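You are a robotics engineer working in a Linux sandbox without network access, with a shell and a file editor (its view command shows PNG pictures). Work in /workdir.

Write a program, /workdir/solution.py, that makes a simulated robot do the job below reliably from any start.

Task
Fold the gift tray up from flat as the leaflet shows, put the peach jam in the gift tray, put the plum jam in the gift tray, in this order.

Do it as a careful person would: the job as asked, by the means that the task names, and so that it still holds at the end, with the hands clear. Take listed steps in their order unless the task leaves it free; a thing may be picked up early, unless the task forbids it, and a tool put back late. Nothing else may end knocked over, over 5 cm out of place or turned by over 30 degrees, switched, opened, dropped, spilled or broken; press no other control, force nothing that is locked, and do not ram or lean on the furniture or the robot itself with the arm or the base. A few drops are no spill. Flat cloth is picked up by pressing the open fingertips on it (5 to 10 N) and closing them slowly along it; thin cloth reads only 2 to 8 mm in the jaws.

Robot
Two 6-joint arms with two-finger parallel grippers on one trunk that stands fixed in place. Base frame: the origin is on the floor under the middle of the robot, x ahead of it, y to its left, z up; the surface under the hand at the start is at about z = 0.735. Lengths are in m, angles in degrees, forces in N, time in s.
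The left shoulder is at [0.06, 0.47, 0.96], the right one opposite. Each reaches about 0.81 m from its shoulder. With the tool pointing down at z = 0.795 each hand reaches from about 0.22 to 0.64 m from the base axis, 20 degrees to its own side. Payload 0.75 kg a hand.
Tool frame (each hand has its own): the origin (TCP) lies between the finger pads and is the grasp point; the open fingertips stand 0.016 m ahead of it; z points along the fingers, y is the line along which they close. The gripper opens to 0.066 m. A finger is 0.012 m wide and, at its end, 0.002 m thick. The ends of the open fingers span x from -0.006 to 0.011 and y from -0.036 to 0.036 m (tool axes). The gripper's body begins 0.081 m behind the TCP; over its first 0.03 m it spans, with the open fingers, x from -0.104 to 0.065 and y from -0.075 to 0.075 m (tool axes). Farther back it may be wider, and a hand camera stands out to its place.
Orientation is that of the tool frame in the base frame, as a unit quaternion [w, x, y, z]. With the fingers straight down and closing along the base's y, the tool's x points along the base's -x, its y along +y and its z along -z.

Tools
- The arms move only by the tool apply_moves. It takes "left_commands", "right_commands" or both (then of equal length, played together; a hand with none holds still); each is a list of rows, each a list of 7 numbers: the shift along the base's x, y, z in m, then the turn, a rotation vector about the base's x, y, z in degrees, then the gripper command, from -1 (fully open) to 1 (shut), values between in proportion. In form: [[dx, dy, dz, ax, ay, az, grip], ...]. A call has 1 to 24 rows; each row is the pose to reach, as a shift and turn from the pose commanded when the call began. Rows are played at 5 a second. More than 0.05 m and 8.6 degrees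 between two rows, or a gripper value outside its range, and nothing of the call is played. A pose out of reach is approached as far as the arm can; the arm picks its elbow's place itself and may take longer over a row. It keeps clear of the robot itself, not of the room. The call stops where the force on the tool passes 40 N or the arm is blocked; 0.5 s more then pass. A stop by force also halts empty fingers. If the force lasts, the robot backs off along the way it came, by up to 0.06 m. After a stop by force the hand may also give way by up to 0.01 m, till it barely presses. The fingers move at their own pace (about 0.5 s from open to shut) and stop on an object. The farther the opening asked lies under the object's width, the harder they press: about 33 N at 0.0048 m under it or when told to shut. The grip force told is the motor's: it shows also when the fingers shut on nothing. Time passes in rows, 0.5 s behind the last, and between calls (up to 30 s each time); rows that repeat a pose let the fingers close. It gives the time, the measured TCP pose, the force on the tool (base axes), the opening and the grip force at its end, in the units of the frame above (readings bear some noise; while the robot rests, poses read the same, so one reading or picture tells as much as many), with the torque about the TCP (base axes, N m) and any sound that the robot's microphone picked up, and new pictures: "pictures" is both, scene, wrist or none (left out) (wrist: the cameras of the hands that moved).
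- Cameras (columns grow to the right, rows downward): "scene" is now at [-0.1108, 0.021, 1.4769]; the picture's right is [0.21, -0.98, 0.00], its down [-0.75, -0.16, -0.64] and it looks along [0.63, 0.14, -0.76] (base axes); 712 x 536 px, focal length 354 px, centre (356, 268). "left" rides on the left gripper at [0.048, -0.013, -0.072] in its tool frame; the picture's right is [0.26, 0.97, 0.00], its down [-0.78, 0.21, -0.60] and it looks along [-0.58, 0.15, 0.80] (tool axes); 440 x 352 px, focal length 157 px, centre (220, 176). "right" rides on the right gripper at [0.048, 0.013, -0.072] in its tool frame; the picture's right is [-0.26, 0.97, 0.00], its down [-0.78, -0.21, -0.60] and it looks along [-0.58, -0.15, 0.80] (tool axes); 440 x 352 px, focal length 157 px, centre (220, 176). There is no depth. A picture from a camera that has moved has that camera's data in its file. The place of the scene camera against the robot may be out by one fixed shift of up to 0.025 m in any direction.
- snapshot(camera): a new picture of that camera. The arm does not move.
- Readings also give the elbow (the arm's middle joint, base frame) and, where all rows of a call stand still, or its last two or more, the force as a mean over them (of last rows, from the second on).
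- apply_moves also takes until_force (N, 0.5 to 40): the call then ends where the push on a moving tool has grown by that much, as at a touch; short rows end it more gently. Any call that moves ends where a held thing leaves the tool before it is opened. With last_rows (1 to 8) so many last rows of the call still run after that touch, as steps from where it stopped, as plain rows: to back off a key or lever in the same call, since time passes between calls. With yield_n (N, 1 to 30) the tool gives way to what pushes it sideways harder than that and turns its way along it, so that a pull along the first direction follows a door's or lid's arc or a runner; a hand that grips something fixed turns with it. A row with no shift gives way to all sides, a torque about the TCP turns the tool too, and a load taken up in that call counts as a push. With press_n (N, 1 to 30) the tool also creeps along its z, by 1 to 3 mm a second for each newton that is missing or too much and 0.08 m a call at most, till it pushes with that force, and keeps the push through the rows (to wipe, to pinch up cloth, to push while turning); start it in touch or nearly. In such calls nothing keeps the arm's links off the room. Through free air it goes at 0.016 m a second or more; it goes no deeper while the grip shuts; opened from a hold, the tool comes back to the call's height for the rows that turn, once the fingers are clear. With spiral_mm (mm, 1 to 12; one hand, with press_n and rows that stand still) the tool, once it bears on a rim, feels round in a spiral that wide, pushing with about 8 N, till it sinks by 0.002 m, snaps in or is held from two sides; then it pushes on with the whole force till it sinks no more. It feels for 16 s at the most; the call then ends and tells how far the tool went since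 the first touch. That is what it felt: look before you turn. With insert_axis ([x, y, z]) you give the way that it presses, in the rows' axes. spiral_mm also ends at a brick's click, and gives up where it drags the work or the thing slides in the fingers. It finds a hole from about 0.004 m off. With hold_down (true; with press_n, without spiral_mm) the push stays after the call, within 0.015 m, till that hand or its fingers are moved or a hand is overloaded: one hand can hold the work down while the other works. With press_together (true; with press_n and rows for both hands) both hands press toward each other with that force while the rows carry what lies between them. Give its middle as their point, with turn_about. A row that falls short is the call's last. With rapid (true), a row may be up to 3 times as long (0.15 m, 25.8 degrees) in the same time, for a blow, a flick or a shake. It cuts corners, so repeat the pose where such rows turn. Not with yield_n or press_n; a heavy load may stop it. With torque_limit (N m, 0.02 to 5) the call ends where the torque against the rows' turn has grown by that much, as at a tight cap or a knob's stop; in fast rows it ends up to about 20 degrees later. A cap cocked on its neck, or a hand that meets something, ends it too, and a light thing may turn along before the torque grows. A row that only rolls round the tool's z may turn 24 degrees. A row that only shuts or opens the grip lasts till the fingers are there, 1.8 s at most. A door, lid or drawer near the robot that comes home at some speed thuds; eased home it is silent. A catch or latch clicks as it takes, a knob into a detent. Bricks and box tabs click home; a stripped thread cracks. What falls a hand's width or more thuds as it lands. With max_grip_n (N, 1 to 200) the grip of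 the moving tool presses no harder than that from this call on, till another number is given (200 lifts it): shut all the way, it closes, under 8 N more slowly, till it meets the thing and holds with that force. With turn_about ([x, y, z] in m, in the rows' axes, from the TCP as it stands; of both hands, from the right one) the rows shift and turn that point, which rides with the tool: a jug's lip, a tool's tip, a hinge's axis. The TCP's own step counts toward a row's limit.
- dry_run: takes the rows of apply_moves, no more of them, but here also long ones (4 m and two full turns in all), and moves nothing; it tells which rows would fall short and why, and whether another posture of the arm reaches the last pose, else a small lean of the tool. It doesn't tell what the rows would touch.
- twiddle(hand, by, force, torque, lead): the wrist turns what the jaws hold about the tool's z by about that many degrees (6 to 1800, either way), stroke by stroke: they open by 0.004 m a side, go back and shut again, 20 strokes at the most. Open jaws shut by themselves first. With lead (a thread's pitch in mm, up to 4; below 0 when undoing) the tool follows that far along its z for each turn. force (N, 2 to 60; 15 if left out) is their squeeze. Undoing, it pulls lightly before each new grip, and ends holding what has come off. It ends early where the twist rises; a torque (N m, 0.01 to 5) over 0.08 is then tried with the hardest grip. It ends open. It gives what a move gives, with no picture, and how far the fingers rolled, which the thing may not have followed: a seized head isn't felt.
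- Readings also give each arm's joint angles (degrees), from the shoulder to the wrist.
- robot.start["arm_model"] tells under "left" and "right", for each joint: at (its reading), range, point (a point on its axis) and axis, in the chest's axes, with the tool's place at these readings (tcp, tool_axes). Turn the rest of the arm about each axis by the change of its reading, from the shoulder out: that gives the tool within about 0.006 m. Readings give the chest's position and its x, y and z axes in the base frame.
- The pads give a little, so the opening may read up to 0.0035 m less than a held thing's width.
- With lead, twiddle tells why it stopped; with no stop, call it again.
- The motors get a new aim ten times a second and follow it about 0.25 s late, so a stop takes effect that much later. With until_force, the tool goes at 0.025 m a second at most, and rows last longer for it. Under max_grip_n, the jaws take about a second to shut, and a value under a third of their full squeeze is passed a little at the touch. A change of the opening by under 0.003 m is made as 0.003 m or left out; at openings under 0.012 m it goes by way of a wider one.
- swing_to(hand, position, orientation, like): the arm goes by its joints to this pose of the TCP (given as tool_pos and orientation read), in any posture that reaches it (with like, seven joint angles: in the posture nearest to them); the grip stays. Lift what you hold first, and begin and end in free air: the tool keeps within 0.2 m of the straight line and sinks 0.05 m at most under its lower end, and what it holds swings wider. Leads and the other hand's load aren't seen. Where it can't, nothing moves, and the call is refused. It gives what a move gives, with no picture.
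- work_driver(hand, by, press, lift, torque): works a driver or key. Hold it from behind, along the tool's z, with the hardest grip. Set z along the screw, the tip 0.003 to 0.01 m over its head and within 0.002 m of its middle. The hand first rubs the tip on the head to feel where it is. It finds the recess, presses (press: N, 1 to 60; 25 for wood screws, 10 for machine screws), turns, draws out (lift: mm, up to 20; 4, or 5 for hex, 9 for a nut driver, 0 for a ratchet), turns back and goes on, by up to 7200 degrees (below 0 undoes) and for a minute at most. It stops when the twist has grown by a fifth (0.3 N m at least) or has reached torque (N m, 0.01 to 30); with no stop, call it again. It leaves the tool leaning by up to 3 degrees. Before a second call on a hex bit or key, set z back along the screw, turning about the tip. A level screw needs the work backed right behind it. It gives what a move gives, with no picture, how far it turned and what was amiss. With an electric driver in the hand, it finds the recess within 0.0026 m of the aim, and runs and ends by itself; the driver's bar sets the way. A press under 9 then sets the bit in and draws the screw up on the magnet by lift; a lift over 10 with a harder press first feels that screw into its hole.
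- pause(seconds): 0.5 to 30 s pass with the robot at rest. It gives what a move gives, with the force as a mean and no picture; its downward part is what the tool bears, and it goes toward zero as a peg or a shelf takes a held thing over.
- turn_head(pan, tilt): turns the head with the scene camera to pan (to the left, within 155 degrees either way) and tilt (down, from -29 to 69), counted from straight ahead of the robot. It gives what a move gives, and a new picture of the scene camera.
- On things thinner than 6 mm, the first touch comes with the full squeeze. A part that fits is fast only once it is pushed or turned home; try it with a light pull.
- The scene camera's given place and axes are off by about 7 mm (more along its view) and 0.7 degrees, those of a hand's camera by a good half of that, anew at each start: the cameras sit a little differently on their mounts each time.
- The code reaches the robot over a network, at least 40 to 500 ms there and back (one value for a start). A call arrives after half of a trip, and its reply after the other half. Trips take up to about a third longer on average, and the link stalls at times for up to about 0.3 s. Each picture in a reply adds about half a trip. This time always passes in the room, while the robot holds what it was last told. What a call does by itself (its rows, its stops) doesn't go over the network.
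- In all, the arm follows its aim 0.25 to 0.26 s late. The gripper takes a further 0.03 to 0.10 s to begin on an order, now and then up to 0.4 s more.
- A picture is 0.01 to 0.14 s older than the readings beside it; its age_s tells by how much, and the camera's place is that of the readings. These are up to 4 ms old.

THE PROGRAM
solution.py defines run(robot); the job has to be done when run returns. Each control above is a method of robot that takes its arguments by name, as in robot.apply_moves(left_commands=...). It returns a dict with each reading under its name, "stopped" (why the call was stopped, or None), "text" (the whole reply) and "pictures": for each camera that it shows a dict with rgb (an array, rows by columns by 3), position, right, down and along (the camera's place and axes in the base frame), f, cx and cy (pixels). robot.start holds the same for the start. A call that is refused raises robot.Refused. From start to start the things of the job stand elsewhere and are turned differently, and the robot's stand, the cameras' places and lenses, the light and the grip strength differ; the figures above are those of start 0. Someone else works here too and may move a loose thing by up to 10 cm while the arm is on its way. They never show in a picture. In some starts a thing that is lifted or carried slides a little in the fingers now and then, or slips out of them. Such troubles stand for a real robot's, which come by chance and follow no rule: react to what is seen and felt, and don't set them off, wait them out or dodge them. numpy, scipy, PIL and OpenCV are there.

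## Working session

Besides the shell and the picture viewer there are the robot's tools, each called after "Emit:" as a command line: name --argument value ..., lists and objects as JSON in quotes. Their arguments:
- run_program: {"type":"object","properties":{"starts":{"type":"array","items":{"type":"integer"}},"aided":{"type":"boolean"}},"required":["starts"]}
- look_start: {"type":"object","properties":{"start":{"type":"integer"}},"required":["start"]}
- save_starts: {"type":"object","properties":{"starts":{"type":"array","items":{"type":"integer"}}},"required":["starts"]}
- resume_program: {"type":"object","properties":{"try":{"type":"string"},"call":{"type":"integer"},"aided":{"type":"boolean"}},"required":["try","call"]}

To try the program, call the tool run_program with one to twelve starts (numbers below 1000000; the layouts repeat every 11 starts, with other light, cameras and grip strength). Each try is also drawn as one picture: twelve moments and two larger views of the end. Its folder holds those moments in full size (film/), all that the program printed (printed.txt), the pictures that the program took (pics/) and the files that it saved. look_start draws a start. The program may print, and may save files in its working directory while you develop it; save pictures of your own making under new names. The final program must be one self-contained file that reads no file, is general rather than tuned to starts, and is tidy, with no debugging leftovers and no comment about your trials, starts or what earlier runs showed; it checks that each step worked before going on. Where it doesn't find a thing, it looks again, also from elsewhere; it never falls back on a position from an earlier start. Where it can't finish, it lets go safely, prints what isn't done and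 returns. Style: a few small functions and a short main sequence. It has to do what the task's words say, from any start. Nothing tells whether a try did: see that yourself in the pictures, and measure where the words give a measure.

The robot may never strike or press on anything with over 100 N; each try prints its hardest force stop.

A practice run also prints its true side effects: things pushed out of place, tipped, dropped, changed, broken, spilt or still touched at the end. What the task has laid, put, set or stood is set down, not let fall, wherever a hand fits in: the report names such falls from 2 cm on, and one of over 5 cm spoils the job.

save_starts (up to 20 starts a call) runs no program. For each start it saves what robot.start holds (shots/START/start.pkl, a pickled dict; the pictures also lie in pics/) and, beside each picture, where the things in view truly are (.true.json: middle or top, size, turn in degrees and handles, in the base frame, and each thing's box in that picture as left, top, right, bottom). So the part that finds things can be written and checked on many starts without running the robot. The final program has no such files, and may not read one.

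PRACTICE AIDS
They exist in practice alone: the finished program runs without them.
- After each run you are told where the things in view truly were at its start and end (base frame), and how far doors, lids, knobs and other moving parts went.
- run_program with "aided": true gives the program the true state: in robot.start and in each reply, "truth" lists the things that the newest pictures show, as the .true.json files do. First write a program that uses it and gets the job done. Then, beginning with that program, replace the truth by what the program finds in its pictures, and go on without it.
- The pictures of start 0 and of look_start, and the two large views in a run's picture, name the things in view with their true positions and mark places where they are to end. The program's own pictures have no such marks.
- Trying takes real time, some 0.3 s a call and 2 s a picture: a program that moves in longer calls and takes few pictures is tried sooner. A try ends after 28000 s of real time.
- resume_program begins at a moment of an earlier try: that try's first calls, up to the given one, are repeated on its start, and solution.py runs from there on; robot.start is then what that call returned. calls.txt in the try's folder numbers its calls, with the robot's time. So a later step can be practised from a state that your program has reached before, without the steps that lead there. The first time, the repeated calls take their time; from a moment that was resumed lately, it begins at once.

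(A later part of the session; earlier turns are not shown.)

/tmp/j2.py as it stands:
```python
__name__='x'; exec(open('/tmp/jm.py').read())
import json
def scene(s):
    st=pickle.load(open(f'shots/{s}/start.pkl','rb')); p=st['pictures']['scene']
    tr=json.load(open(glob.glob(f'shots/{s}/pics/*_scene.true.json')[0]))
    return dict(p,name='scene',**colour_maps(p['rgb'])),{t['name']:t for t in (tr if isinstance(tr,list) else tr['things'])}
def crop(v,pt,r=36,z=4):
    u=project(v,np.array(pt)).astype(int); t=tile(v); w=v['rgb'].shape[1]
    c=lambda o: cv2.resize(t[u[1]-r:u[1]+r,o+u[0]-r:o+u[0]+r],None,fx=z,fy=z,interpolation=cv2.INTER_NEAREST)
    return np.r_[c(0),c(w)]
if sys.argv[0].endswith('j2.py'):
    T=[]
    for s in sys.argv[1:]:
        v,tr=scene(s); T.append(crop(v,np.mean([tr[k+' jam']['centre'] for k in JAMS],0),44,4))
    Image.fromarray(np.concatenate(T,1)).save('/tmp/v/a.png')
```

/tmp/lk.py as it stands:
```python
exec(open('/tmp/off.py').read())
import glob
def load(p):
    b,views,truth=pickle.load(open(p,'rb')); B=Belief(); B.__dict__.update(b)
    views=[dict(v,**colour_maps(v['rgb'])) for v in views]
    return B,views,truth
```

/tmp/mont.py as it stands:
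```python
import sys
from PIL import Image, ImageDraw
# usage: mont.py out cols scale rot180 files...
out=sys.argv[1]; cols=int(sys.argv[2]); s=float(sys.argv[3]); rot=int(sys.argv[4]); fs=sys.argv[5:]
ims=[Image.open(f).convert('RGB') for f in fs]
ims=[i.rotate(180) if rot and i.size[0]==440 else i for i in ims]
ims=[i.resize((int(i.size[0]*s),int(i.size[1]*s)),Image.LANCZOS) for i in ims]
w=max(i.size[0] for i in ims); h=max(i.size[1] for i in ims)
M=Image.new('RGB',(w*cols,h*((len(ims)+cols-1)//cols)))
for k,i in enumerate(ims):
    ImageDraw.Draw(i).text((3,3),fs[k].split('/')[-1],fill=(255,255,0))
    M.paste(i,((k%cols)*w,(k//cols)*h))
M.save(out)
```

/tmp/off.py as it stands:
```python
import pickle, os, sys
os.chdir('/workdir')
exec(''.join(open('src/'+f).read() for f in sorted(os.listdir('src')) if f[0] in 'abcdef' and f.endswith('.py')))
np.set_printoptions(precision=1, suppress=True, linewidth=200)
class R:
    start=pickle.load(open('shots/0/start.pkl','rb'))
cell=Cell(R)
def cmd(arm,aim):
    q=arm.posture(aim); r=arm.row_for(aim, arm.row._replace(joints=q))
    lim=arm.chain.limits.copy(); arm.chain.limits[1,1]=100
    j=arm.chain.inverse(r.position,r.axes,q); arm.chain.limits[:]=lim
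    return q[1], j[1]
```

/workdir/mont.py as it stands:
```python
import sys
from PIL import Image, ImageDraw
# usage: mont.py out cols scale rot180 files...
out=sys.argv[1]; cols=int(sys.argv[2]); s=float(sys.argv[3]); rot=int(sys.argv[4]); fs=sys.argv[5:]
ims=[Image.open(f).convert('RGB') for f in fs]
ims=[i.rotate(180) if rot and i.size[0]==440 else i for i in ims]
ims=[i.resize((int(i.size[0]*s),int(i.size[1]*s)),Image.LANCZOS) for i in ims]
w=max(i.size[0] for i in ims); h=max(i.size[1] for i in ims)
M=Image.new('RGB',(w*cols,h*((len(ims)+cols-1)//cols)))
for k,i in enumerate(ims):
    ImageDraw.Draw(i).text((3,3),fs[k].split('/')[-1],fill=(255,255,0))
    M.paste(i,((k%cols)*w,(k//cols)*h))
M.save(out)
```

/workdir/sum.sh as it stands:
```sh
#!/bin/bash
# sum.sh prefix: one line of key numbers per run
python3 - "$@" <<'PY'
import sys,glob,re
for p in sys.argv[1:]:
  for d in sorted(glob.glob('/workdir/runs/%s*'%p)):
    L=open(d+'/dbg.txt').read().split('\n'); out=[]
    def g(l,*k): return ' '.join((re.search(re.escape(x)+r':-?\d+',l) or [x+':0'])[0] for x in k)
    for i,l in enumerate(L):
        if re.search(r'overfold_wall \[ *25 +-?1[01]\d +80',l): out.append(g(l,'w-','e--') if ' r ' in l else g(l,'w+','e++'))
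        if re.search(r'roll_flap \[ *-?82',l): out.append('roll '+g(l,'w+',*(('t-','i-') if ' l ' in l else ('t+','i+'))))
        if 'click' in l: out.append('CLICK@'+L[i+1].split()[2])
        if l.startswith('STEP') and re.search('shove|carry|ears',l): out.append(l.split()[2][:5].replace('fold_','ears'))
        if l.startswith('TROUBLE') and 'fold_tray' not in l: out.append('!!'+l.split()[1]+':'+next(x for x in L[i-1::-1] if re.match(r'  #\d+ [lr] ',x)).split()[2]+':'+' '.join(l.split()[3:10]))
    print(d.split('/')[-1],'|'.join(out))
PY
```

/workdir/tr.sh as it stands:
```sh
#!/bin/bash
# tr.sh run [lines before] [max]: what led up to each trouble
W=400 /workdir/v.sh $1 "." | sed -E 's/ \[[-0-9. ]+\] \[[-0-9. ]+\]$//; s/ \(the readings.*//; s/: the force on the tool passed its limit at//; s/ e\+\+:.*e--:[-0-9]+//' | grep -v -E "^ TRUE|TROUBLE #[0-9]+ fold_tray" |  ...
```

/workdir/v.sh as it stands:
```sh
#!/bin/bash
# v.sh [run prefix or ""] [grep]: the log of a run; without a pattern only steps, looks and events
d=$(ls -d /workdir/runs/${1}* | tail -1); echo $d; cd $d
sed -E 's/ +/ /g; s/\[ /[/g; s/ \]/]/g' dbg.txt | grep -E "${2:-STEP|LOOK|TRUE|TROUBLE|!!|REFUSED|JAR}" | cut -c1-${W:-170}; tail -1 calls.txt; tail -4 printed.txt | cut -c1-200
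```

Emit:
run_program --starts '[379327,941233,372,348,342,337]' --aided true

```text
start 379327: the program ran to its end; ended at 917 s after 403 calls; force stops 4, the hardest at 40 N; side effects: none; picture: runs/114_start379327/film.png
truly, at the start (base frame, m): gift tray middle [0.482, -0.06, 0.736], turned -79.0 degrees; peach jam middle [0.546, 0.294, 0.782], turned 128.0 degrees; gift tray inside top [0.486, -0.059, 0.738], turned -79.0 degrees; plum jam middle [0.451, 0.239, 0.782], turned 108.0 degrees; gift tray front wall middle [0.401, -0.076, 0.736], turned to -0.0 degrees (shut 90.0, open 0.0); gift tray right front ear middle [0.424, -0.188, 0.736], turned to -0.0 degrees (shut 90.0, open 0.0); gift tray left front ear middle [0.38, 0.037, 0.736], turned to -0.0 degrees (shut 90.0, open 0.0); gift tray right outer wall middle [0.505, -0.178, 0.736], turned to 0.0 degrees (shut 90.0, open 0.0); gift tray left outer wall middle [0.459, 0.058, 0.736], turned to 0.0 degrees (shut 90.0, open 0.0); gift tray right wall top middle [0.511, -0.207, 0.736], turned to -0.0 degrees (shut 90.0, open 0.0); gift tray left wall top middle [0.453, 0.087, 0.736], turned to -0.0 degrees (shut 90.0, open 0.0); gift tray right inner wall middle [0.517, -0.236, 0.736], turned to -0.0 degrees (shut 90.0, open 0.0); gift tray back wall middle [0.564, -0.044, 0.736], turned to -0.0 degrees (shut 90.0, open 0.0); gift tray left inner wall middle [0.448, 0.116, 0.736], turned to -0.0 degrees (shut 90.0, open 0.0); gift tray right back ear middle [0.584, -0.157, 0.736], turned to -0.0 degrees (shut 90.0, open 0.0); gift tray left back ear middle [0.54, 0.068, 0.736], turned to 0.0 degrees (shut 90.0, open 0.0)
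truly, at the end (base frame, m): gift tray middle [0.354, -0.051, 0.736], turned -91.0 degrees; peach jam middle [0.353, -0.086, 0.773], turned 86.0 degrees; gift tray inside top [0.358, -0.051, 0.738], turned -91.0 degrees; plum jam middle [0.351, -0.01, 0.773], turned 86.0 degrees; small jam board middle [0.499, 0.266, 0.741], turned 120.0 degrees; gift tray right wall top middle [0.353, -0.141, 0.79], turned to 86.7 degrees (shut 90.0, open 0.0); gift tray right outer wall middle [0.353, -0.144, 0.763], turned to 89.5 degrees (shut 90.0, open 0.0); gift tray right inner wall middle [0.353, -0.137, 0.764], turned to 92.5 degrees (shut 90.0, open 0.0); gift tray right front ear middle [0.321, -0.141, 0.761], turned to 89.5 degrees (shut 90.0, open 0.0); gift tray left wall top middle [0.355, 0.039, 0.79], turned to 87.7 degrees (shut 90.0, open 0.0); gift tray back wall middle [0.411, -0.051, 0.763], turned to 89.4 degrees (shut 90.0, open 0.0); gift tray left outer wall middle [0.355, 0.043, 0.763], turned to 89.5 degrees (shut 90.0, open 0.0); gift tray front wall middle [0.298, -0.05, 0.763], turned to 90.3 degrees (shut 90.0, open 0.0)
truly, parts that move: gift tray front wall turns from 90 (shut) to 0 (open) degrees: -0 at the start, -0 to 154.8 on the way, 90.3 at the end; gift tray right front ear turns from 90 (shut) to 0 (open) degrees: -0 at the start, -58.8 to 136.8 on the way, 89.5 at the end; gift tray left front ear turns from 90 (shut) to 0 (open) degrees: -0 at the start, -58.8 to 138.3 on the way, 89.5 at the end; gift tray right outer wall turns from 90 (shut) to 0 (open) degrees: 0 at the start, -0.1 to 90.5 on the way, 89.5 at the end; gift tray left outer wall turns from 90 (shut) to 0 (open) degrees: 0 at the start, 0 to 90.5 on the way, 89.5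 at the end; gift tray right wall top turns from 90 (shut) to 0 (open) degrees: -0 at the start, -0.1 to 98.5 on the way, 86.7 at the end; gift tray left wall top turns from 90 (shut) to 0 (open) degrees: -0 at the start, -0.1 to 99 on the way, 87.7 at the end; gift tray right inner wall turns from 90 (shut) to 0 (open) degrees: -0 at the start, -0 to 100.1 on the way, 92.5 at the end
Beginning anew: stopped in row 8 (left hand): the force on the tool passed its limit at 40 N (the readings are from after the stop); the commanded pose is now the measured one
Beginning anew: stopped in row 4 (left hand): the force on the tool passed its limit at 40 N (the readings are from after the stop); the commanded pose is now the measured one
Beginning anew: stopped in row 10 (left hand): the force on the tool passed its limit at 40 N (the readings are from after the stop); the commanded pose is now the measured one
Beginning anew: stopped in row 5 (left hand): the force on the tool passed its limit at 40 N (the readings are from after the stop); the commanded pose is now the measured one
Beginning anew: the tray is not as expected
Beginning anew: stopped in row 6 (left hand): the held thing left the tool; the commanded pose is now the measured one
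All done.

start 941233: the program ran to its end; ended at 560 s after 297 calls; force stops 0; side effects: none; picture: runs/114_start941233/film.png
truly, at the start (base frame, m): gift tray middle [0.42, -0.04, 0.736], turned 162.0 degrees; peach jam middle [0.447, 0.326, 0.782], turned -121.0 degrees; gift tray inside top [0.419, -0.044, 0.738], turned 162.0 degrees; plum jam middle [0.532, 0.256, 0.782], turned -141.0 degrees; gift tray right back ear middle [0.286, -0.082, 0.736], turned to -0.0 degrees (shut 90.0, open 0.0); gift tray back wall middle [0.394, -0.119, 0.736], turned to -0.0 degrees (shut 90.0, open 0.0); gift tray right outer wall middle [0.306, -0.003, 0.736], turned to 0.0 degrees (shut 90.0, open 0.0); gift tray right wall top middle [0.278, 0.007, 0.736], turned to -0.0 degrees (shut 90.0, open 0.0); gift tray right inner wall middle [0.25, 0.016, 0.736], turned to -0.0 degrees (shut 90.0, open 0.0); gift tray right front ear middle [0.337, 0.073, 0.736], turned to -0.0 degrees (shut 90.0, open 0.0); gift tray front wall middle [0.447, 0.039, 0.736], turned to -0.0 degrees (shut 90.0, open 0.0); small jam board middle [0.49, 0.291, 0.741], turned -129.0 degrees; gift tray left back ear middle [0.503, -0.154, 0.736], turned to 0.0 degrees (shut 90.0, open 0.0); gift tray left outer wall middle [0.534, -0.078, 0.736], turned to 0.0 degrees (shut 90.0, open 0.0); gift tray left wall top middle [0.562, -0.088, 0.736], turned to -0.0 degrees (shut 90.0, open 0.0); gift tray left front ear middle [0.555, 0.001, 0.736], turned to -0.0 degrees (shut 90.0, open 0.0)
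truly, at the end (base frame, m): gift tray middle [0.349, -0.047, 0.736], turned 90.0 degrees; peach jam middle [0.353, -0.086, 0.773], turned -165.0 degrees; gift tray inside top [0.345, -0.047, 0.738], turned 90.0 degrees; plum jam middle [0.348, -0.006, 0.773], turned -176.0 degrees; small jam board middle [0.49, 0.291, 0.741], turned -129.0 degrees; gift tray left wall top middle [0.35, -0.137, 0.79], turned to 86.9 degrees (shut 90.0, open 0.0); gift tray left outer wall middle [0.35, -0.14, 0.763], turned to 89.5 degrees (shut 90.0, open 0.0); gift tray left inner wall middle [0.35, -0.133, 0.764], turned to 92.3 degrees (shut 90.0, open 0.0); gift tray left back ear middle [0.319, -0.137, 0.761], turned to 89.5 degrees (shut 90.0, open 0.0); gift tray right wall top middle [0.349, 0.043, 0.79], turned to 88.1 degrees (shut 90.0, open 0.0); gift tray right outer wall middle [0.349, 0.047, 0.763], turned to 89.5 degrees (shut 90.0, open 0.0); gift tray front wall middle [0.406, -0.046, 0.763], turned to 89.4 degrees (shut 90.0, open 0.0); gift tray right inner wall middle [0.349, 0.04, 0.764], turned to 91.1 degrees (shut 90.0, open 0.0); gift tray back wall middle [0.293, -0.047, 0.763], turned to 90.5 degrees (shut 90.0, open 0.0)
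truly, parts that move: gift tray right back ear turns from 90 (shut) to 0 (open) degrees: -0 at the start, -70.8 to 141.4 on the way, 89.5 at the end; gift tray back wall turns from 90 (shut) to 0 (open) degrees: -0 at the start, -0 to 158.5 on the way, 90.5 at the end; gift tray right outer wall turns from 90 (shut) to 0 (open) degrees: 0 at the start, 0 to 90.5 on the way, 89.5 at the end; gift tray right wall top turns from 90 (shut) to 0 (open) degrees: -0 at the start, -0.1 to 99.2 on the way, 88.1 at the end; gift tray right inner wall turns from 90 (shut) to 0 (open) degrees: -0 at the start, -0 to 109.2 on the way, 91.1 at the end; gift tray right front ear turns from 90 (shut) to 0 (open) degrees: -0 at the start, -54.8 to 145.8 on the way, 89.5 at the end; gift tray front wall turns from 90 (shut) to 0 (open) degrees: -0 at the start, -0 to 153.7 on the way, 89.4 at the end; gift tray left back ear turns from 90 (shut) to 0 (open) degrees: 0 at the start, -70.8 to 141.2 on the way, 89.5 at the end
Beginning anew: the tray has changed
All done.

start 372: the program ran to its end; ended at 553 s after 294 calls; force stops 0; side effects: none; picture: runs/114_start372/film.png
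truly, at the start (base frame, m): gift tray middle [0.451, -0.143, 0.736], turned -86.0 degrees; peach jam middle [0.42, 0.232, 0.782], turned -79.0 degrees; gift tray inside top [0.455, -0.143, 0.738], turned -86.0 degrees; plum jam middle [0.529, 0.239, 0.782], turned -99.0 degrees; gift tray front wall middle [0.368, -0.148, 0.736], turned to -0.0 degrees (shut 90.0, open 0.0); gift tray left front ear middle [0.363, -0.034, 0.736], turned to -0.0 degrees (shut 90.0, open 0.0); gift tray right front ear middle [0.377, -0.263, 0.736], turned to -0.0 degrees (shut 90.0, open 0.0); gift tray left outer wall middle [0.444, -0.023, 0.736], turned to 0.0 degrees (shut 90.0, open 0.0); gift tray right outer wall middle [0.459, -0.263, 0.736], turned to 0.0 degrees (shut 90.0, open 0.0); gift tray left wall top middle [0.442, 0.006, 0.736], turned to -0.0 degrees (shut 90.0, open 0.0); gift tray right wall top middle [0.46, -0.293, 0.736], turned to -0.0 degrees (shut 90.0, open 0.0); gift tray back wall middle [0.534, -0.138, 0.736], turned to -0.0 degrees (shut 90.0, open 0.0); gift tray left inner wall middle [0.44, 0.036, 0.736], turned to -0.0 degrees (shut 90.0, open 0.0); gift tray right inner wall middle [0.462, -0.322, 0.736], turned to -0.0 degrees (shut 90.0, open 0.0); gift tray left back ear middle [0.526, -0.024, 0.736], turned to 0.0 degrees (shut 90.0, open 0.0); gift tray right back ear middle [0.54, -0.253, 0.736], turned to -0.0 degrees (shut 90.0, open 0.0)
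truly, at the end (base frame, m): gift tray middle [0.345, -0.047, 0.736], turned -90.0 degrees; peach jam middle [0.341, -0.084, 0.773], turned -108.0 degrees; gift tray inside top [0.349, -0.047, 0.738], turned -90.0 degrees; plum jam middle [0.341, -0.002, 0.773], turned -132.0 degrees; small jam board middle [0.475, 0.235, 0.741], turned -87.0 degrees; gift tray right wall top middle [0.344, -0.137, 0.79], turned to 87.5 degrees (shut 90.0, open 0.0); gift tray right outer wall middle [0.344, -0.141, 0.763], turned to 89.5 degrees (shut 90.0, open 0.0); gift tray right inner wall middle [0.344, -0.134, 0.764], turned to 91.7 degrees (shut 90.0, open 0.0); gift tray right front ear middle [0.313, -0.137, 0.762], turned to 89.5 degrees (shut 90.0, open 0.0); gift tray left wall top middle [0.345, 0.043, 0.79], turned to 87.5 degrees (shut 90.0, open 0.0); gift tray left outer wall middle [0.345, 0.046, 0.763], turned to 89.5 degrees (shut 90.0, open 0.0); gift tray left inner wall middle [0.345, 0.039, 0.764], turned to 91.7 degrees (shut 90.0, open 0.0); gift tray back wall middle [0.401, -0.047, 0.763], turned to 89.4 degrees (shut 90.0, open 0.0)
truly, parts that move: gift tray front wall turns from 90 (shut) to 0 (open) degrees: -0 at the start, -0 to 158.8 on the way, 90.1 at the end; gift tray left front ear turns from 90 (shut) to 0 (open) degrees: -0 at the start, -71.7 to 136.9 on the way, 89.5 at the end; gift tray right front ear turns from 90 (shut) to 0 (open) degrees: -0 at the start, -71.7 to 139.4 on the way, 89.5 at the end; gift tray left outer wall turns from 90 (shut) to 0 (open) degrees: 0 at the start, -0.1 to 90.5 on the way, 89.5 at the end; gift tray right outer wall turns from 90 (shut) to 0 (open) degrees: 0 at the start, 0 to 90.5 on the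 way, 89.5 at the end; gift tray left wall top turns from 90 (shut) to 0 (open) degrees: -0 at the start, -0 to 94.8 on the way, 87.5 at the end; gift tray right wall top turns from 90 (shut) to 0 (open) degrees: -0 at the start, -0 to 99.3 on the way, 87.5 at the end; gift tray back wall turns from 90 (shut) to 0 (open) degrees: -0 at the start, -0 to 147.8 on the way, 89.4 at the end
Beginning anew: the plum jam is gone
All done.

start 348: the program ran to its end; ended at 626 s after 289 calls; force stops 0; side effects: none; picture: runs/114_start348/film.png
truly, at the start (base frame, m): gift tray middle [0.42, -0.04, 0.736], turned 162.0 degrees; peach jam middle [0.447, 0.326, 0.782], turned -121.0 degrees; gift tray inside top [0.419, -0.044, 0.738], turned 162.0 degrees; plum jam middle [0.532, 0.256, 0.782], turned -141.0 degrees; small jam board middle [0.49, 0.291, 0.741], turned -129.0 degrees; gift tray right back ear middle [0.286, -0.082, 0.736], turned to -0.0 degrees (shut 90.0, open 0.0); gift tray back wall middle [0.394, -0.119, 0.736], turned to -0.0 degrees (shut 90.0, open 0.0); gift tray right outer wall middle [0.306, -0.003, 0.736], turned to 0.0 degrees (shut 90.0, open 0.0); gift tray right wall top middle [0.278, 0.007, 0.736], turned to -0.0 degrees (shut 90.0, open 0.0); gift tray right inner wall middle [0.25, 0.016, 0.736], turned to -0.0 degrees (shut 90.0, open 0.0); gift tray right front ear middle [0.337, 0.073, 0.736], turned to -0.0 degrees (shut 90.0, open 0.0); gift tray front wall middle [0.447, 0.039, 0.736], turned to -0.0 degrees (shut 90.0, open 0.0); gift tray left back ear middle [0.503, -0.154, 0.736], turned to 0.0 degrees (shut 90.0, open 0.0); gift tray left outer wall middle [0.534, -0.078, 0.736], turned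 to 0.0 degrees (shut 90.0, open 0.0); gift tray left wall top middle [0.562, -0.088, 0.736], turned to -0.0 degrees (shut 90.0, open 0.0); gift tray left front ear middle [0.555, 0.001, 0.736], turned to -0.0 degrees (shut 90.0, open 0.0)
truly, at the end (base frame, m): gift tray middle [0.351, -0.042, 0.736], turned 90.0 degrees; peach jam middle [0.347, -0.075, 0.773], turned -159.0 degrees; gift tray inside top [0.347, -0.042, 0.738], turned 90.0 degrees; plum jam middle [0.346, 0.001, 0.773], turned -176.0 degrees; small jam board middle [0.49, 0.291, 0.741], turned -129.0 degrees; gift tray left wall top middle [0.35, -0.132, 0.79], turned to 87.5 degrees (shut 90.0, open 0.0); gift tray left outer wall middle [0.35, -0.135, 0.763], turned to 89.5 degrees (shut 90.0, open 0.0); gift tray left inner wall middle [0.35, -0.128, 0.764], turned to 91.8 degrees (shut 90.0, open 0.0); gift tray left back ear middle [0.319, -0.132, 0.762], turned to 89.5 degrees (shut 90.0, open 0.0); gift tray right wall top middle [0.351, 0.048, 0.79], turned to 87.7 degrees (shut 90.0, open 0.0); gift tray right outer wall middle [0.351, 0.052, 0.763], turned to 89.5 degrees (shut 90.0, open 0.0); gift tray right inner wall middle [0.351, 0.045, 0.764], turned to 91.5 degrees (shut 90.0, open 0.0); gift tray front wall middle [0.407, -0.042, 0.763], turned to 89.4 degrees (shut 90.0, open 0.0); gift tray back wall middle [0.294, -0.042, 0.763], turned to 89.9 degrees (shut 90.0, open 0.0)
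truly, parts that move: gift tray right back ear turns from 90 (shut) to 0 (open) degrees: -0 at the start, -72.8 to 139.4 on the way, 89.5 at the end; gift tray back wall turns from 90 (shut) to 0 (open) degrees: -0 at the start, -0 to 159.1 on the way, 89.9 at the end; gift tray right outer wall turns from 90 (shut) to 0 (open) degrees: 0 at the start, 0 to 90.5 on the way, 89.5 at the end; gift tray right wall top turns from 90 (shut) to 0 (open) degrees: -0 at the start, -0.1 to 99.3 on the way, 87.7 at the end; gift tray right inner wall turns from 90 (shut) to 0 (open) degrees: -0 at the start, -0 to 109.9 on the way, 91.5 at the end; gift tray right front ear turns from 90 (shut) to 0 (open) degrees: -0 at the start, -72 to 148.7 on the way, 89.5 at the end; gift tray front wall turns from 90 (shut) to 0 (open) degrees: -0 at the start, -0 to 158.9 on the way, 89.4 at the end; gift tray left back ear turns from 90 (shut) to 0 (open) degrees: 0 at the start, -72.8 to 138.2 on the way, 89.5 at the end
All done.

start 342: the program ran to its end; ended at 701 s after 382 calls; force stops 3, the hardest at 40 N; side effects: none; picture: runs/114_start342/film.png
truly, at the start (base frame, m): gift tray middle [0.464, -0.081, 0.736], turned -64.0 degrees; peach jam middle [0.624, 0.245, 0.782], turned 102.0 degrees; gift tray inside top [0.468, -0.08, 0.738], turned -64.0 degrees; plum jam middle [0.515, 0.237, 0.782], turned 82.0 degrees; gift tray front wall middle [0.389, -0.118, 0.736], turned to -0.0 degrees (shut 90.0, open 0.0); gift tray right front ear middle [0.44, -0.22, 0.736], turned to -0.0 degrees (shut 90.0, open 0.0); gift tray right outer wall middle [0.516, -0.189, 0.736], turned to 0.0 degrees (shut 90.0, open 0.0); gift tray left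 front ear middle [0.341, -0.014, 0.736], turned to -0.0 degrees (shut 90.0, open 0.0); gift tray right wall top middle [0.529, -0.216, 0.736], turned to -0.0 degrees (shut 90.0, open 0.0); gift tray left outer wall middle [0.412, 0.027, 0.736], turned to 0.0 degrees (shut 90.0, open 0.0); gift tray back wall middle [0.539, -0.045, 0.736], turned to -0.0 degrees (shut 90.0, open 0.0); gift tray right inner wall middle [0.542, -0.243, 0.736], turned to -0.0 degrees (shut 90.0, open 0.0); gift tray left wall top middle [0.399, 0.053, 0.736], turned to -0.0 degrees (shut 90.0, open 0.0); gift tray right back ear middle [0.588, -0.149, 0.736], turned to -0.0 degrees (shut 90.0, open 0.0); gift tray left inner wall middle [0.386, 0.08, 0.736], turned to -0.0 degrees (shut 90.0, open 0.0); small jam board middle [0.569, 0.241, 0.741], turned 94.0 degrees
truly, at the end (base frame, m): gift tray middle [0.351, -0.049, 0.736], turned -91.0 degrees; peach jam middle [0.347, -0.082, 0.773], turned 61.0 degrees; gift tray inside top [0.355, -0.049, 0.738], turned -91.0 degrees; plum jam middle [0.35, -0.01, 0.773], turned 50.0 degrees; gift tray right wall top middle [0.349, -0.139, 0.79], turned to 88.3 degrees (shut 90.0, open 0.0); gift tray right outer wall middle [0.349, -0.143, 0.763], turned to 89.5 degrees (shut 90.0, open 0.0); small jam board middle [0.569, 0.241, 0.741], turned 94.0 degrees; gift tray right inner wall middle [0.349, -0.136, 0.764], turned to 90.9 degrees (shut 90.0, open 0.0); gift tray right front ear middle [0.318, -0.139, 0.762], turned to 89.5 degrees (shut 90.0, open 0.0); gift tray left wall top middle [0.352, 0.041, 0.79], turned to 87.5 degrees (shut 90.0, open 0.0); gift tray left outer wall middle [0.352, 0.044, 0.763], turned to 89.5 degrees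 (shut 90.0, open 0.0); gift tray back wall middle [0.407, -0.05, 0.763], turned to 89.4 degrees (shut 90.0, open 0.0); gift tray left inner wall middle [0.352, 0.037, 0.764], turned to 91.7 degrees (shut 90.0, open 0.0); gift tray front wall middle [0.294, -0.049, 0.763], turned to 90.0 degrees (shut 90.0, open 0.0)
truly, parts that move: gift tray front wall turns from 90 (shut) to 0 (open) degrees: -0 at the start, -0 to 158.7 on the way, 90 at the end; gift tray right front ear turns from 90 (shut) to 0 (open) degrees: -0 at the start, -71.4 to 136.3 on the way, 89.5 at the end; gift tray right outer wall turns from 90 (shut) to 0 (open) degrees: 0 at the start, 0 to 90.5 on the way, 89.5 at the end; gift tray left front ear turns from 90 (shut) to 0 (open) degrees: -0 at the start, -71.4 to 137.9 on the way, 89.5 at the end; gift tray right wall top turns from 90 (shut) to 0 (open) degrees: -0 at the start, -0.1 to 99.4 on the way, 88.3 at the end; gift tray left outer wall turns from 90 (shut) to 0 (open) degrees: 0 at the start, 0 to 90.5 on the way, 89.5 at the end; gift tray back wall turns from 90 (shut) to 0 (open) degrees: -0 at the start, -0 to 158.6 on the way, 89.4 at the end; gift tray right inner wall turns from 90 (shut) to 0 (open) degrees: -0 at the start, -0 to 108.4 on the way, 90.9 at the end
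Beginning anew: stopped in row 6 (left hand): the force on the tool passed its limit at 40 N (the readings are from after the stop); the commanded pose is now the measured one
Beginning anew: stopped in row 6 (left hand): the force on the tool passed its limit at 40 N (the readings are from after the stop); the commanded pose is now the measured one
Beginning anew: stopped in row 7 (left hand): the force on the tool passed its limit at 40 N (the readings are from after the stop); the commanded pose is now the measured one
All done.

start 337: the program ran to its end; ended at 559 s after 283 calls; force stops 0; side effects: none; picture: runs/114_start337/film.png
truly, at the start (base frame, m): gift tray middle [0.42, -0.04, 0.736], turned 162.0 degrees; peach jam middle [0.447, 0.326, 0.782], turned -121.0 degrees; gift tray inside top [0.419, -0.044, 0.738], turned 162.0 degrees; plum jam middle [0.532, 0.256, 0.782], turned -141.0 degrees; gift tray right back ear middle [0.286, -0.082, 0.736], turned to -0.0 degrees (shut 90.0, open 0.0); gift tray right outer wall middle [0.306, -0.003, 0.736], turned to 0.0 degrees (shut 90.0, open 0.0); gift tray right wall top middle [0.278, 0.007, 0.736], turned to -0.0 degrees (shut 90.0, open 0.0); gift tray right inner wall middle [0.25, 0.016, 0.736], turned to -0.0 degrees (shut 90.0, open 0.0); gift tray back wall middle [0.394, -0.119, 0.736], turned to -0.0 degrees (shut 90.0, open 0.0); gift tray right front ear middle [0.337, 0.073, 0.736], turned to -0.0 degrees (shut 90.0, open 0.0); gift tray front wall middle [0.447, 0.039, 0.736], turned to -0.0 degrees (shut 90.0, open 0.0); gift tray left back ear middle [0.503, -0.154, 0.736], turned to 0.0 degrees (shut 90.0, open 0.0); gift tray left outer wall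 middle [0.534, -0.078, 0.736], turned to 0.0 degrees (shut 90.0, open 0.0); small jam board middle [0.49, 0.291, 0.741], turned -129.0 degrees; gift tray left front ear middle [0.555, 0.001, 0.736], turned to -0.0 degrees (shut 90.0, open 0.0); gift tray left wall top middle [0.562, -0.088, 0.736], turned to -0.0 degrees (shut 90.0, open 0.0)
truly, at the end (base frame, m): gift tray middle [0.349, -0.048, 0.736], turned 90.0 degrees; peach jam middle [0.346, -0.08, 0.773], turned -159.0 degrees; gift tray inside top [0.345, -0.048, 0.738], turned 90.0 degrees; plum jam middle [0.345, -0.009, 0.773], turned -177.0 degrees; small jam board middle [0.49, 0.291, 0.741], turned -129.0 degrees; gift tray left wall top middle [0.349, -0.139, 0.79], turned to 87.6 degrees (shut 90.0, open 0.0); gift tray left outer wall middle [0.349, -0.142, 0.763], turned to 89.5 degrees (shut 90.0, open 0.0); gift tray left inner wall middle [0.349, -0.135, 0.764], turned to 91.6 degrees (shut 90.0, open 0.0); gift tray left back ear middle [0.318, -0.139, 0.762], turned to 89.5 degrees (shut 90.0, open 0.0); gift tray right wall top middle [0.349, 0.042, 0.789], turned to 89.8 degrees (shut 90.0, open 0.0); gift tray front wall middle [0.406, -0.048, 0.763], turned to 89.4 degrees (shut 90.0, open 0.0); gift tray right outer wall middle [0.349, 0.045, 0.763], turned to 89.5 degrees (shut 90.0, open 0.0); gift tray back wall middle [0.293, -0.048, 0.763], turned to 90.1 degrees (shut 90.0, open 0.0); gift tray right inner wall middle [0.349, 0.038, 0.763], turned to 89.4 degrees (shut 90.0, open 0.0)
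truly, parts that move: gift tray right back ear turns from 90 (shut) to 0 (open) degrees: -0 at the start, -71.3 to 140.4 on the way, 89.5 at the end; gift tray right outer wall turns from 90 (shut) to 0 (open) degrees: 0 at the start, 0 to 90.5 on the way, 89.5 at the end; gift tray right wall top turns from 90 (shut) to 0 (open) degrees: -0 at the start, -0 to 99 on the way, 89.8 at the end; gift tray right inner wall turns from 90 (shut) to 0 (open) degrees: -0 at the start, -0 to 100.3 on the way, 89.4 at the end; gift tray back wall turns from 90 (shut) to 0 (open) degrees: -0 at the start, -0 to 158.6 on the way, 90.1 at the end; gift tray right front ear turns from 90 (shut) to 0 (open) degrees: -0 at the start, -50 to 144.2 on the way, 89.5 at the end; gift tray front wall turns from 90 (shut) to 0 (open) degrees: -0 at the start, -0 to 152.4 on the way, 89.4 at the end; gift tray left back ear turns from 90 (shut) to 0 (open) degrees: 0 at the start, -71.3 to 136.9 on the way, 89.5 at the end
All done.
```

```bash
cd /workdir; ./sum.sh 114; ./tr.sh 114_start379327 5 7; ./tr.sh 114_start342 5 4
```

```text
114_start337 shove|w-:90 e--:-27|w-:94 e--:-39|carry|w+:89 e++:-24|carry|ears|ears|roll w+:86 t-:99 i-:54|CLICK@seat_tabs|roll w+:88 t+:99 i+:54|CLICK@seat_tabs
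114_start342 shove|!!#35:pry_wall:stopped in row 6 (left hand): the|!!#59:pry_wall:stopped in row 6 (left hand): the|!!#83:pry_wall:stopped in row 7 (left hand): the|shove|w-:89 e--:-23|w-:94 e--:-39|carry|w+:88 e++:-21|w+:94 e++:-39|carry|ears|ears|roll w+:89 t-:99 i-:56|CLICK@seat_tabs|roll w+:89 t+:99 i+:56|CLICK@seat_tabs
114_start348 shove|w-:90 e--:-25|w-:95 e--:-40|carry|w+:88 e++:-21|w+:95 e++:-40|carry|ears|ears|roll w+:89 t-:99 i-:54|CLICK@seat_tabs|roll w+:89 t+:99 i+:56|CLICK@seat_tabs
114_start372 shove|w-:88 e--:-19|w-:94 e--:-39|carry|w+:87 e++:-14|carry|ears|ears|roll w+:85 t-:95 i-:61|CLICK@seat_tabs|roll w+:88 t+:99 i+:54|CLICK@seat_tabs|!!#274:look_at_jar:the plum jam is gone
114_start379327 shove|!!#35:pry_wall:stopped in row 8 (left hand): the|!!#59:pry_wall:stopped in row 4 (left hand): the|!!#83:pry_wall:stopped in row 10 (left hand): the|shove|!!#122:pry_wall:stopped in row 5 (left hand): the|w-:87 e--:-16|w-:92 e--:-31|carry|w+:89 e++:-23|carry|ears|ears|roll w+:86 t-:99 i-:57|CLICK@seat_tabs|!!#326:slide_tray:the tray is not as expected|roll w+:88 t+:98 i+:55|CLICK@roll_flap|!!#381:pack_jar:stopped in row 6 (left hand): the
114_start941233 shove|!!#9:approach:the tray has changed|shove|w-:88 e--:-20|w-:94 e--:-38|carry|w+:90 e++:-27|carry|ears|ears|roll w+:87 t-:99 i-:55|CLICK@seat_tabs|roll w+:88 t+:99 i+:54|CLICK@seat_tabs
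 #32 l brace [-15 8 4] d [2 0 2] F31 w0.0 hold [-4 -2 6] | (433 -83 -6) 
 #33 r pry_wall [-15 -87 8] d [0 -7 -5] F12 w37.4 hold [-9 16 22] | (433 -84 -6) 
 #34 r pry_wall [-15 -92 6] d [0 -4 -3] F18 w32.8 hold [-8 15 22] | (433 -84 -6) 
 #35 !! stopped in row 8 (left hand) 40 N
 #35 r pry_wall [-11 -92 17] d [0 0 0] F4 w23.4 | (433 -81 -5) 
TROUBLE #35 fold_wall stopped in row 8 (left hand) 40 N
--
 #56 l brace [-15 8 4] d [1 -4 1] F20 w0.0 hold [-4 -4 7] | (434 -82 -5) 
 #57 r pry_wall [-15 -87 8] d [0 -7 -6] F14 w35.4 hold [0 2 19] | (434 -82 -5) 
 #58 r pry_wall [-15 -93 6] d [1 -3 -3] F20 w30.7 hold [-1 3 19] | (435 -82 -5) 
 #59 !! stopped in row 4 (left hand) 40 N
 #59 r pry_wall [-13 -94 7] d [0 0 0] F3 w22.4 | (437 -79 -4) 
TROUBLE #59 fold_wall stopped in row 4 (left hand) 40 N
--
 #80 l brace [-15 8 4] d [-1 -1 1] F20 w0.0 hold [-2 -2 7] | (438 -82 -4) 
 #81 r pry_wall [-15 -87 8] d [0 -9 -6] F15 w34.1 hold [-1 6 21] | (438 -82 -4) 
 #82 r pry_wall [-15 -93 6] d [0 -3 -3] F22 w31.2 hold [-1 6 20] | (438 -82 -4) 
 #83 !! stopped in row 10 (left hand) 40 N
 #83 r pry_wall [-12 -96 17] d [0 0 0] F2 w20.0 | (439 -78 -3) w-:2
TROUBLE #83 fold_wall stopped in row 10 (left hand) 40 N
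--
 #119 l brace [-15 8 4] d [1 0 1] F30 w0.0 hold [-7 -3 9] | (428 -67 4) w-:2
 #120 r pry_wall [-15 -87 8] d [-2 -6 -5] F15 w41.1 hold [0 6 21] | (428 -68 4) w-:2
 #121 r pry_wall [-15 -90 6] d [-1 -4 -4] F22 w36.4 hold [0 7 20] | (429 -68 4) w-:2
 #122 !! stopped in row 5 (left hand) 40 N
 #122 r pry_wall [-14 -94 9] d [0 0 0] F2 w28.9 | (428 -63 5) w-:4
TROUBLE #122 fold_wall stopped in row 5 (left hand) 40 N
--
 #322 r raise_flap [134 -12 139] d [0 -1 -2] F10 w66.0 hold [-2 -1 16] | (354 -47 -89) w+:88 w-:90 o+:50 t+:17 o-:89 t-:88 i-:92
 #323 r fold_end [195 0 98] d [-1 1 1] F4 w60.1 hold [-3 -2 16] | (354 -47 -89) w+:88 w-:90 o+:50 t+:17 o-:89 t-:88 i-:92
 #324 l slide_tray [-30 -57 25] d [-1 0 -2] F15 w1.8 | (354 -48 -89) w+:88 w-:90 o+:50 t+:17 o-:89 t-:88 i-:92
 LOOK #326 sr agr 0.84 0.77 (352 -49 -90) w+:88 w-:91 o+:52 t+:17 i+:-2 o-:87 t-:86 i-:93
 LOOK #326 sr agr 0.84 0.76 (351 -49 -89) w+:87 w-:91 o+:52 t+:18 i+:-2 o-:89 t-:86 i-:93
TROUBLE #326 fold_end the tray is not as expected
--
 JAR #378 plum left [455 235 806] true [0.451, 0.239, 0.782] tilt 0
 #379 l pick_jar [-284 105 39] d [0 1 2] F5 w63.7 | (354 -51 -91) w+:89 w-:90 o+:90 t+:87 i+:92 o-:90 t-:88 i-:92
 #380 l pick_jar [-284 105 39] d [0 1 1] F9 w48.9 | (354 -51 -91) w+:89 w-:90 o+:90 t+:87 i+:92 o-:90 t-:88 i-:92
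 #381 !! stopped in row 6 (left hand): the held thing left the tool; the commanded pose is now the measured one
 #381 l pack_jar [-276 99 132] d [0 0 0] F3 w0.0 | (354 -51 -91) w+:89 w-:90 o+:90 t+:87 i+:92 o-:90 t-:88 i-:92
TROUBLE #381 pack_jar stopped in row 6 (left hand): the held thing left the tool; the commanded pose is now the measured one
 #32 l brace [-15 8 4] d [2 -1 1] F26 w0.0 hold [-10 -6 12] | (436 -84 -6) 
 #33 r pry_wall [-15 -87 8] d [-2 -5 -3] F19 w40.7 hold [-5 11 20] | (436 -84 -6) 
 #34 r pry_wall [-15 -90 6] d [0 -3 -1] F24 w36.4 hold [-3 9 20] | (436 -84 -6) 
 #35 !! stopped in row 6 (left hand) 40 N
 #35 r pry_wall [-12 -93 12] d [0 0 0] F2 w27.8 | (438 -80 -5) 
TROUBLE #35 fold_wall stopped in row 6 (left hand) 40 N
--
 #56 l brace [-15 8 4] d [-1 -1 1] F27 w0.0 hold [-3 -2 10] | (438 -80 -5) 
 #57 r pry_wall [-15 -87 8] d [0 -6 -3] F13 w35.5 hold [-7 13 21] | (438 -80 -5) 
 #58 r pry_wall [-15 -93 6] d [0 -2 -1] F21 w31.2 hold [-7 11 20] | (438 -80 -5) 
 #59 !! stopped in row 6 (left hand) 40 N
 #59 r pry_wall [-12 -94 12] d [0 0 0] F3 w21.8 | (441 -78 -4) 
TROUBLE #59 fold_wall stopped in row 6 (left hand) 40 N
--
 #80 l brace [-15 8 4] d [1 -2 1] F20 w0.0 hold [-8 -7 11] | (442 -80 -4) 
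 #81 r pry_wall [-15 -87 8] d [-1 -6 -3] F18 w38.1 hold [-5 9 20] | (442 -80 -4) 
 #82 r pry_wall [-15 -91 6] d [0 -3 -1] F23 w34.6 hold [-3 10 18] | (442 -80 -4) 
 #83 !! stopped in row 7 (left hand) 40 N
 #83 r pry_wall [-13 -92 13] d [0 0 0] F4 w25.0 | (443 -76 -3) 
TROUBLE #83 fold_wall stopped in row 7 (left hand) 40 N
```

```bash
cd /workdir; ./v.sh 114_start372 "JAR|TROUBLE|pack_jar"
```

```text
/workdir/runs/114_start372
STEP #245 pack_jar peach
 JAR #248 peach scene [423 239 812] true [0.42, 0.232, 0.782] tilt 0
 JAR #248 plum scene [529 247 812] true [0.529, 0.239, 0.782] tilt 0
 JAR #251 peach left [425 228 812] true [0.42, 0.232, 0.782] tilt 0
 #254 l pack_jar [42 2 122] d [-4 -4 -13] F18 w50.2 | (345 -47 -90) w+:89 w-:90 e++:90 e+-:90 e-+:90 e--:90 o+:90 t+:88 i+:92 o-:90 t-:88 i-:92
 JAR #265 peach scene [344 -86 812] true [0.341, -0.084, 0.773] tilt 0
 JAR #265 plum scene [530 247 812] true [0.529, 0.238, 0.782] tilt 0
STEP #266 pack_jar plum
 JAR #267 peach scene [344 -86 812] true [0.341, -0.084, 0.773] tilt 0
 JAR #267 plum scene [530 247 812] true [0.529, 0.238, 0.782] tilt 0
 JAR #270 plum left None true [0.529, 0.238, 0.782] tilt 0
 JAR #272 plum left None true [0.529, 0.238, 0.782] tilt 0
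 JAR #274 plum left None true [0.529, 0.238, 0.782] tilt 0
TROUBLE #274 pack_jar the plum jam is gone
STEP #274 pack_jar plum
 JAR #276 peach scene [341 -84 812] true [0.341, -0.084, 0.773] tilt 0
 JAR #276 plum scene [530 247 812] true [0.529, 0.238, 0.782] tilt 0
 JAR #279 plum left [537 238 806] true [0.529, 0.238, 0.782] tilt 0
 #282 l pack_jar [-35 2 122] d [-4 -2 -2] F2 w48.5 | (345 -47 -90) w+:89 w-:90 e++:90 e+-:90 e-+:90 e--:90 o+:90 t+:88 i+:92 o-:90 t-:88 i-:92
 JAR #293 peach scene [342 -84 812] true [0.341, -0.084, 0.773] tilt 0
 JAR #293 plum scene [341 -1 812] true [0.341, -0.002, 0.773] tilt 0
294 553.0 s snapshot
Beginning anew: the plum jam is gone
All done.
```

```bash
cd /workdir; python3 mont.py /tmp/v/a.png 2 1.5 0 runs/114_start372/j270_left.png runs/114_start372/j272_left.png runs/114_start372/j274_left.png runs/114_start372/j279_left.png; cat /tmp/jm.py
```

```text
exec(open('/tmp/lk.py').read())
from PIL import Image
def tile(v,box=None):
    m=jar_maps(v); o=np.zeros_like(v['rgb'])+40
    for k,c in ('unclear',(110,110,110)),('label',(255,255,255)),('peach',(255,120,0)),('plum',(170,0,200)),('lid',(0,220,0)): o[m[k]]=c
    return np.c_[v['rgb'].transpose(2,0,1),o.transpose(2,0,1)].transpose(1,2,0)
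if __name__=='__main__':
    T=[]
    for p in sys.argv[1:]:
        v=pickle.load(open(p,'rb'))[0]; v=dict(v,**colour_maps(v['rgb'])); T.append(tile(v))
        print(v['rgb'][105:135:6,222],v['rgb'][150,225])
    Image.fromarray(np.concatenate(T)).save('/tmp/v/a.png')
```

View /tmp/v/a.png

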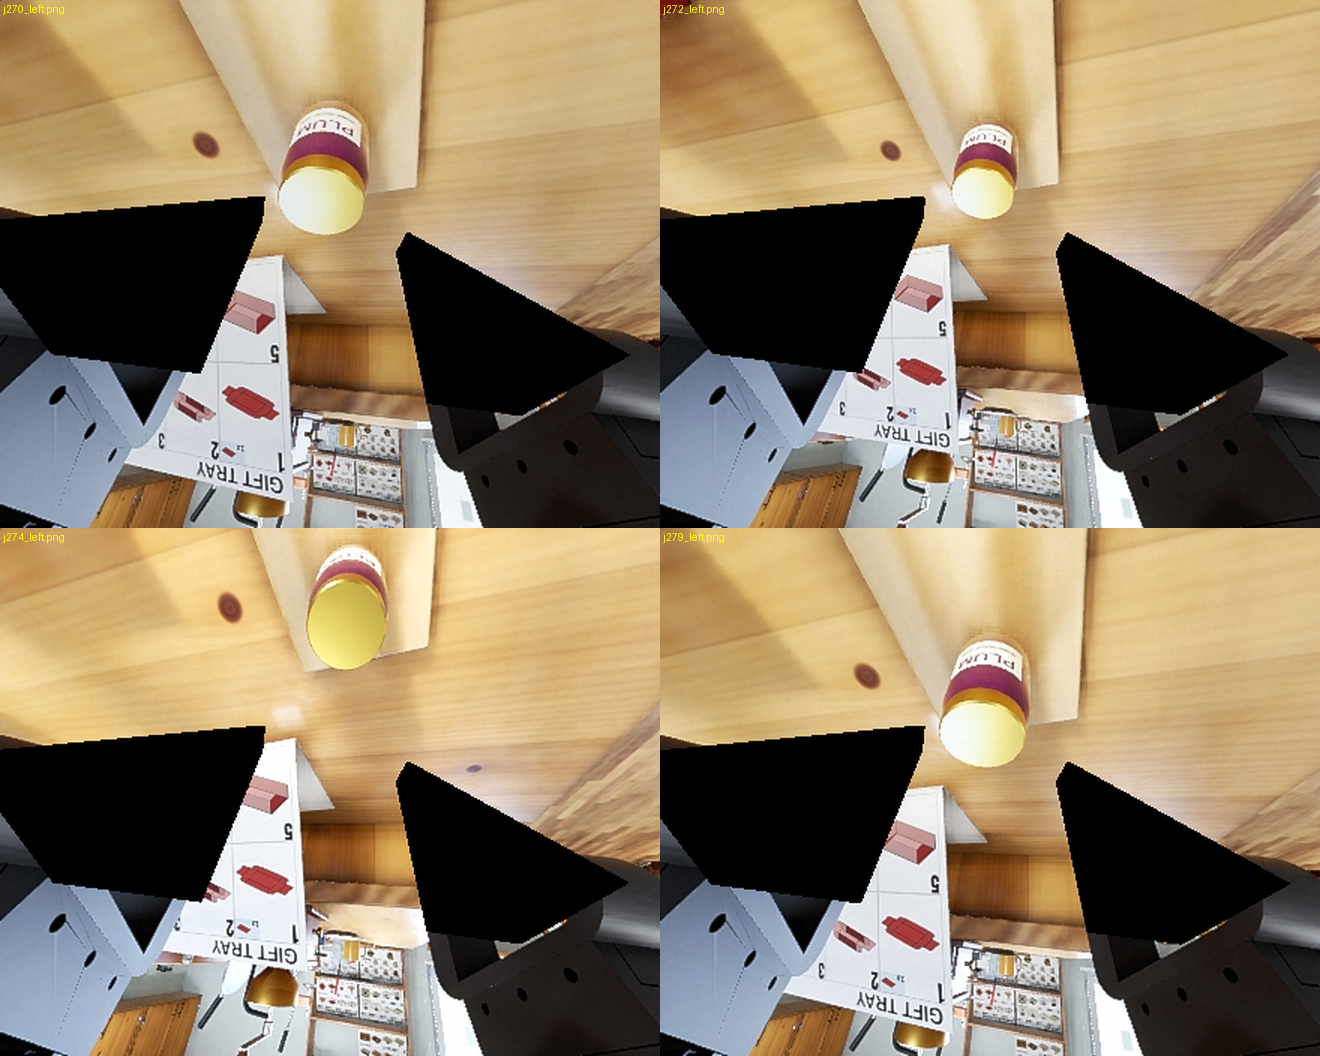

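```bash
cd /workdir; cat /tmp/lk.py; cat /tmp/j7.py; python3 /tmp/jm.py runs/114_start372/jar270_plum.pkl runs/114_start372/jar272_plum.pkl runs/114_start372/jar274_plum.pkl
```

```text
exec(open('/tmp/off.py').read())
import glob
def load(p):
    b,views,truth=pickle.load(open(p,'rb')); B=Belief(); B.__dict__.update(b)
    views=[dict(v,**colour_maps(v['rgb'])) for v in views]
    return B,views,truth
import sys; sys.argv[0]='x'; exec(open('/tmp/j2.py').read())
__name__='__main__'; import re,time
from multiprocessing import Pool
lay={0:(.559,.241,.461,.292),1:(.624,.245,.515,.237),2:(.396,.23,.475,.308),3:(.546,.294,.451,.239),4:(.385,.29,.47,.22),5:(.42,.238,.529,.253),6:(.601,.229,.492,.242),7:(.447,.326,.532,.256),8:(.389,.352,.451,.261),9:(.42,.232,.529,.239),10:(.392,.224,.469,.303)}
def job(a):
    if a[0]=='shot':
        _,s,cam,k=a; p=pickle.load(open(f'shots/{s}/start.pkl','rb'))['pictures'][cam]; v=dict(p,name=cam,**colour_maps(p['rgb'])); rises=(0.006,)
        true=np.r_[lay[s%11][:2] if k=='peach' else lay[s%11][2:],0.8175]
    else:
        v,k,rise,T=pickle.load(open(a[1],'rb')); s=int(re.search(r'start(\d+)',a[1])[1]); cam=v['name']; rises=(0,0.006,0.012) if rise else (0.006,)
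        if rise: true=np.r_[lay[s%11][:2] if k=='peach' else lay[s%11][2:],0.8175]
        elif k+' jam' in T and cam=='scene': true=np.add(T[k+' jam']['centre'],(0,0,0.0355))
        else: return a,cam,None,0
        v=dict(v,**colour_maps(v['rgb']))
    t0=time.process_time()
    try: t=spot_jar(v,k,rises)
    except Trouble: t=None
    return a,cam,(np.full(3,np.nan) if t is None else 1000*(t-true)),time.process_time()-t0
J=[('shot',s,c,k) for s in sorted(int(x) for x in os.listdir('shots')) for c in ('scene','left') for k in JAMS]
F=sorted(glob.glob('runs/0[89]*/jar*.pkl')+glob.glob('runs/1*/jar*.pkl')); J+=[('run',f) for f in F if not('108_start941233' in f and int(f.split('/jar')[1][:3])>262)]
with Pool(2) as pool: Rr=[r for r in pool.map(job,J,chunksize=8) if r[2] is not None]
for src,cam,lim in ('shot','scene',55),('shot','left',55),('run','scene',22),('run','left',16):
    X=[r for r in Rr if r[0][0]==src and r[1]==cam]; e=np.array([r[2] for r in X]); miss=np.isnan(e[:,0]); bad=~miss&(norm(e[:,:2],axis=1)>lim)
    print(src,cam,len(X),'missed',miss.sum(),'wrong',bad.sum(),'mean',e[~miss&~bad].mean(0),'sd',e[~miss&~bad].std(0),'t max %.1f'%max(r[3] for r in X))
    for r,m,b in list(z for z in zip(X,miss,bad) if z[2] or (z[1] and (src,cam)!=('shot','left')))[:8]: print('   ',r[0][1:],r[2])
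[[163  96  35]
 [165 107  18]
 [226 222 160]
 [230 226 169]
 [229 227 176]] [226 219 154]
[[128  47  78]
 [174 110  17]
 [239 234 170]
 [242 238 180]
 [242 240 190]] [187 151 102]
[[208 172 127]
 [215 179 127]
 [214 174 113]
 [217 179 116]
 [214 172 112]] [229 195 139]
```

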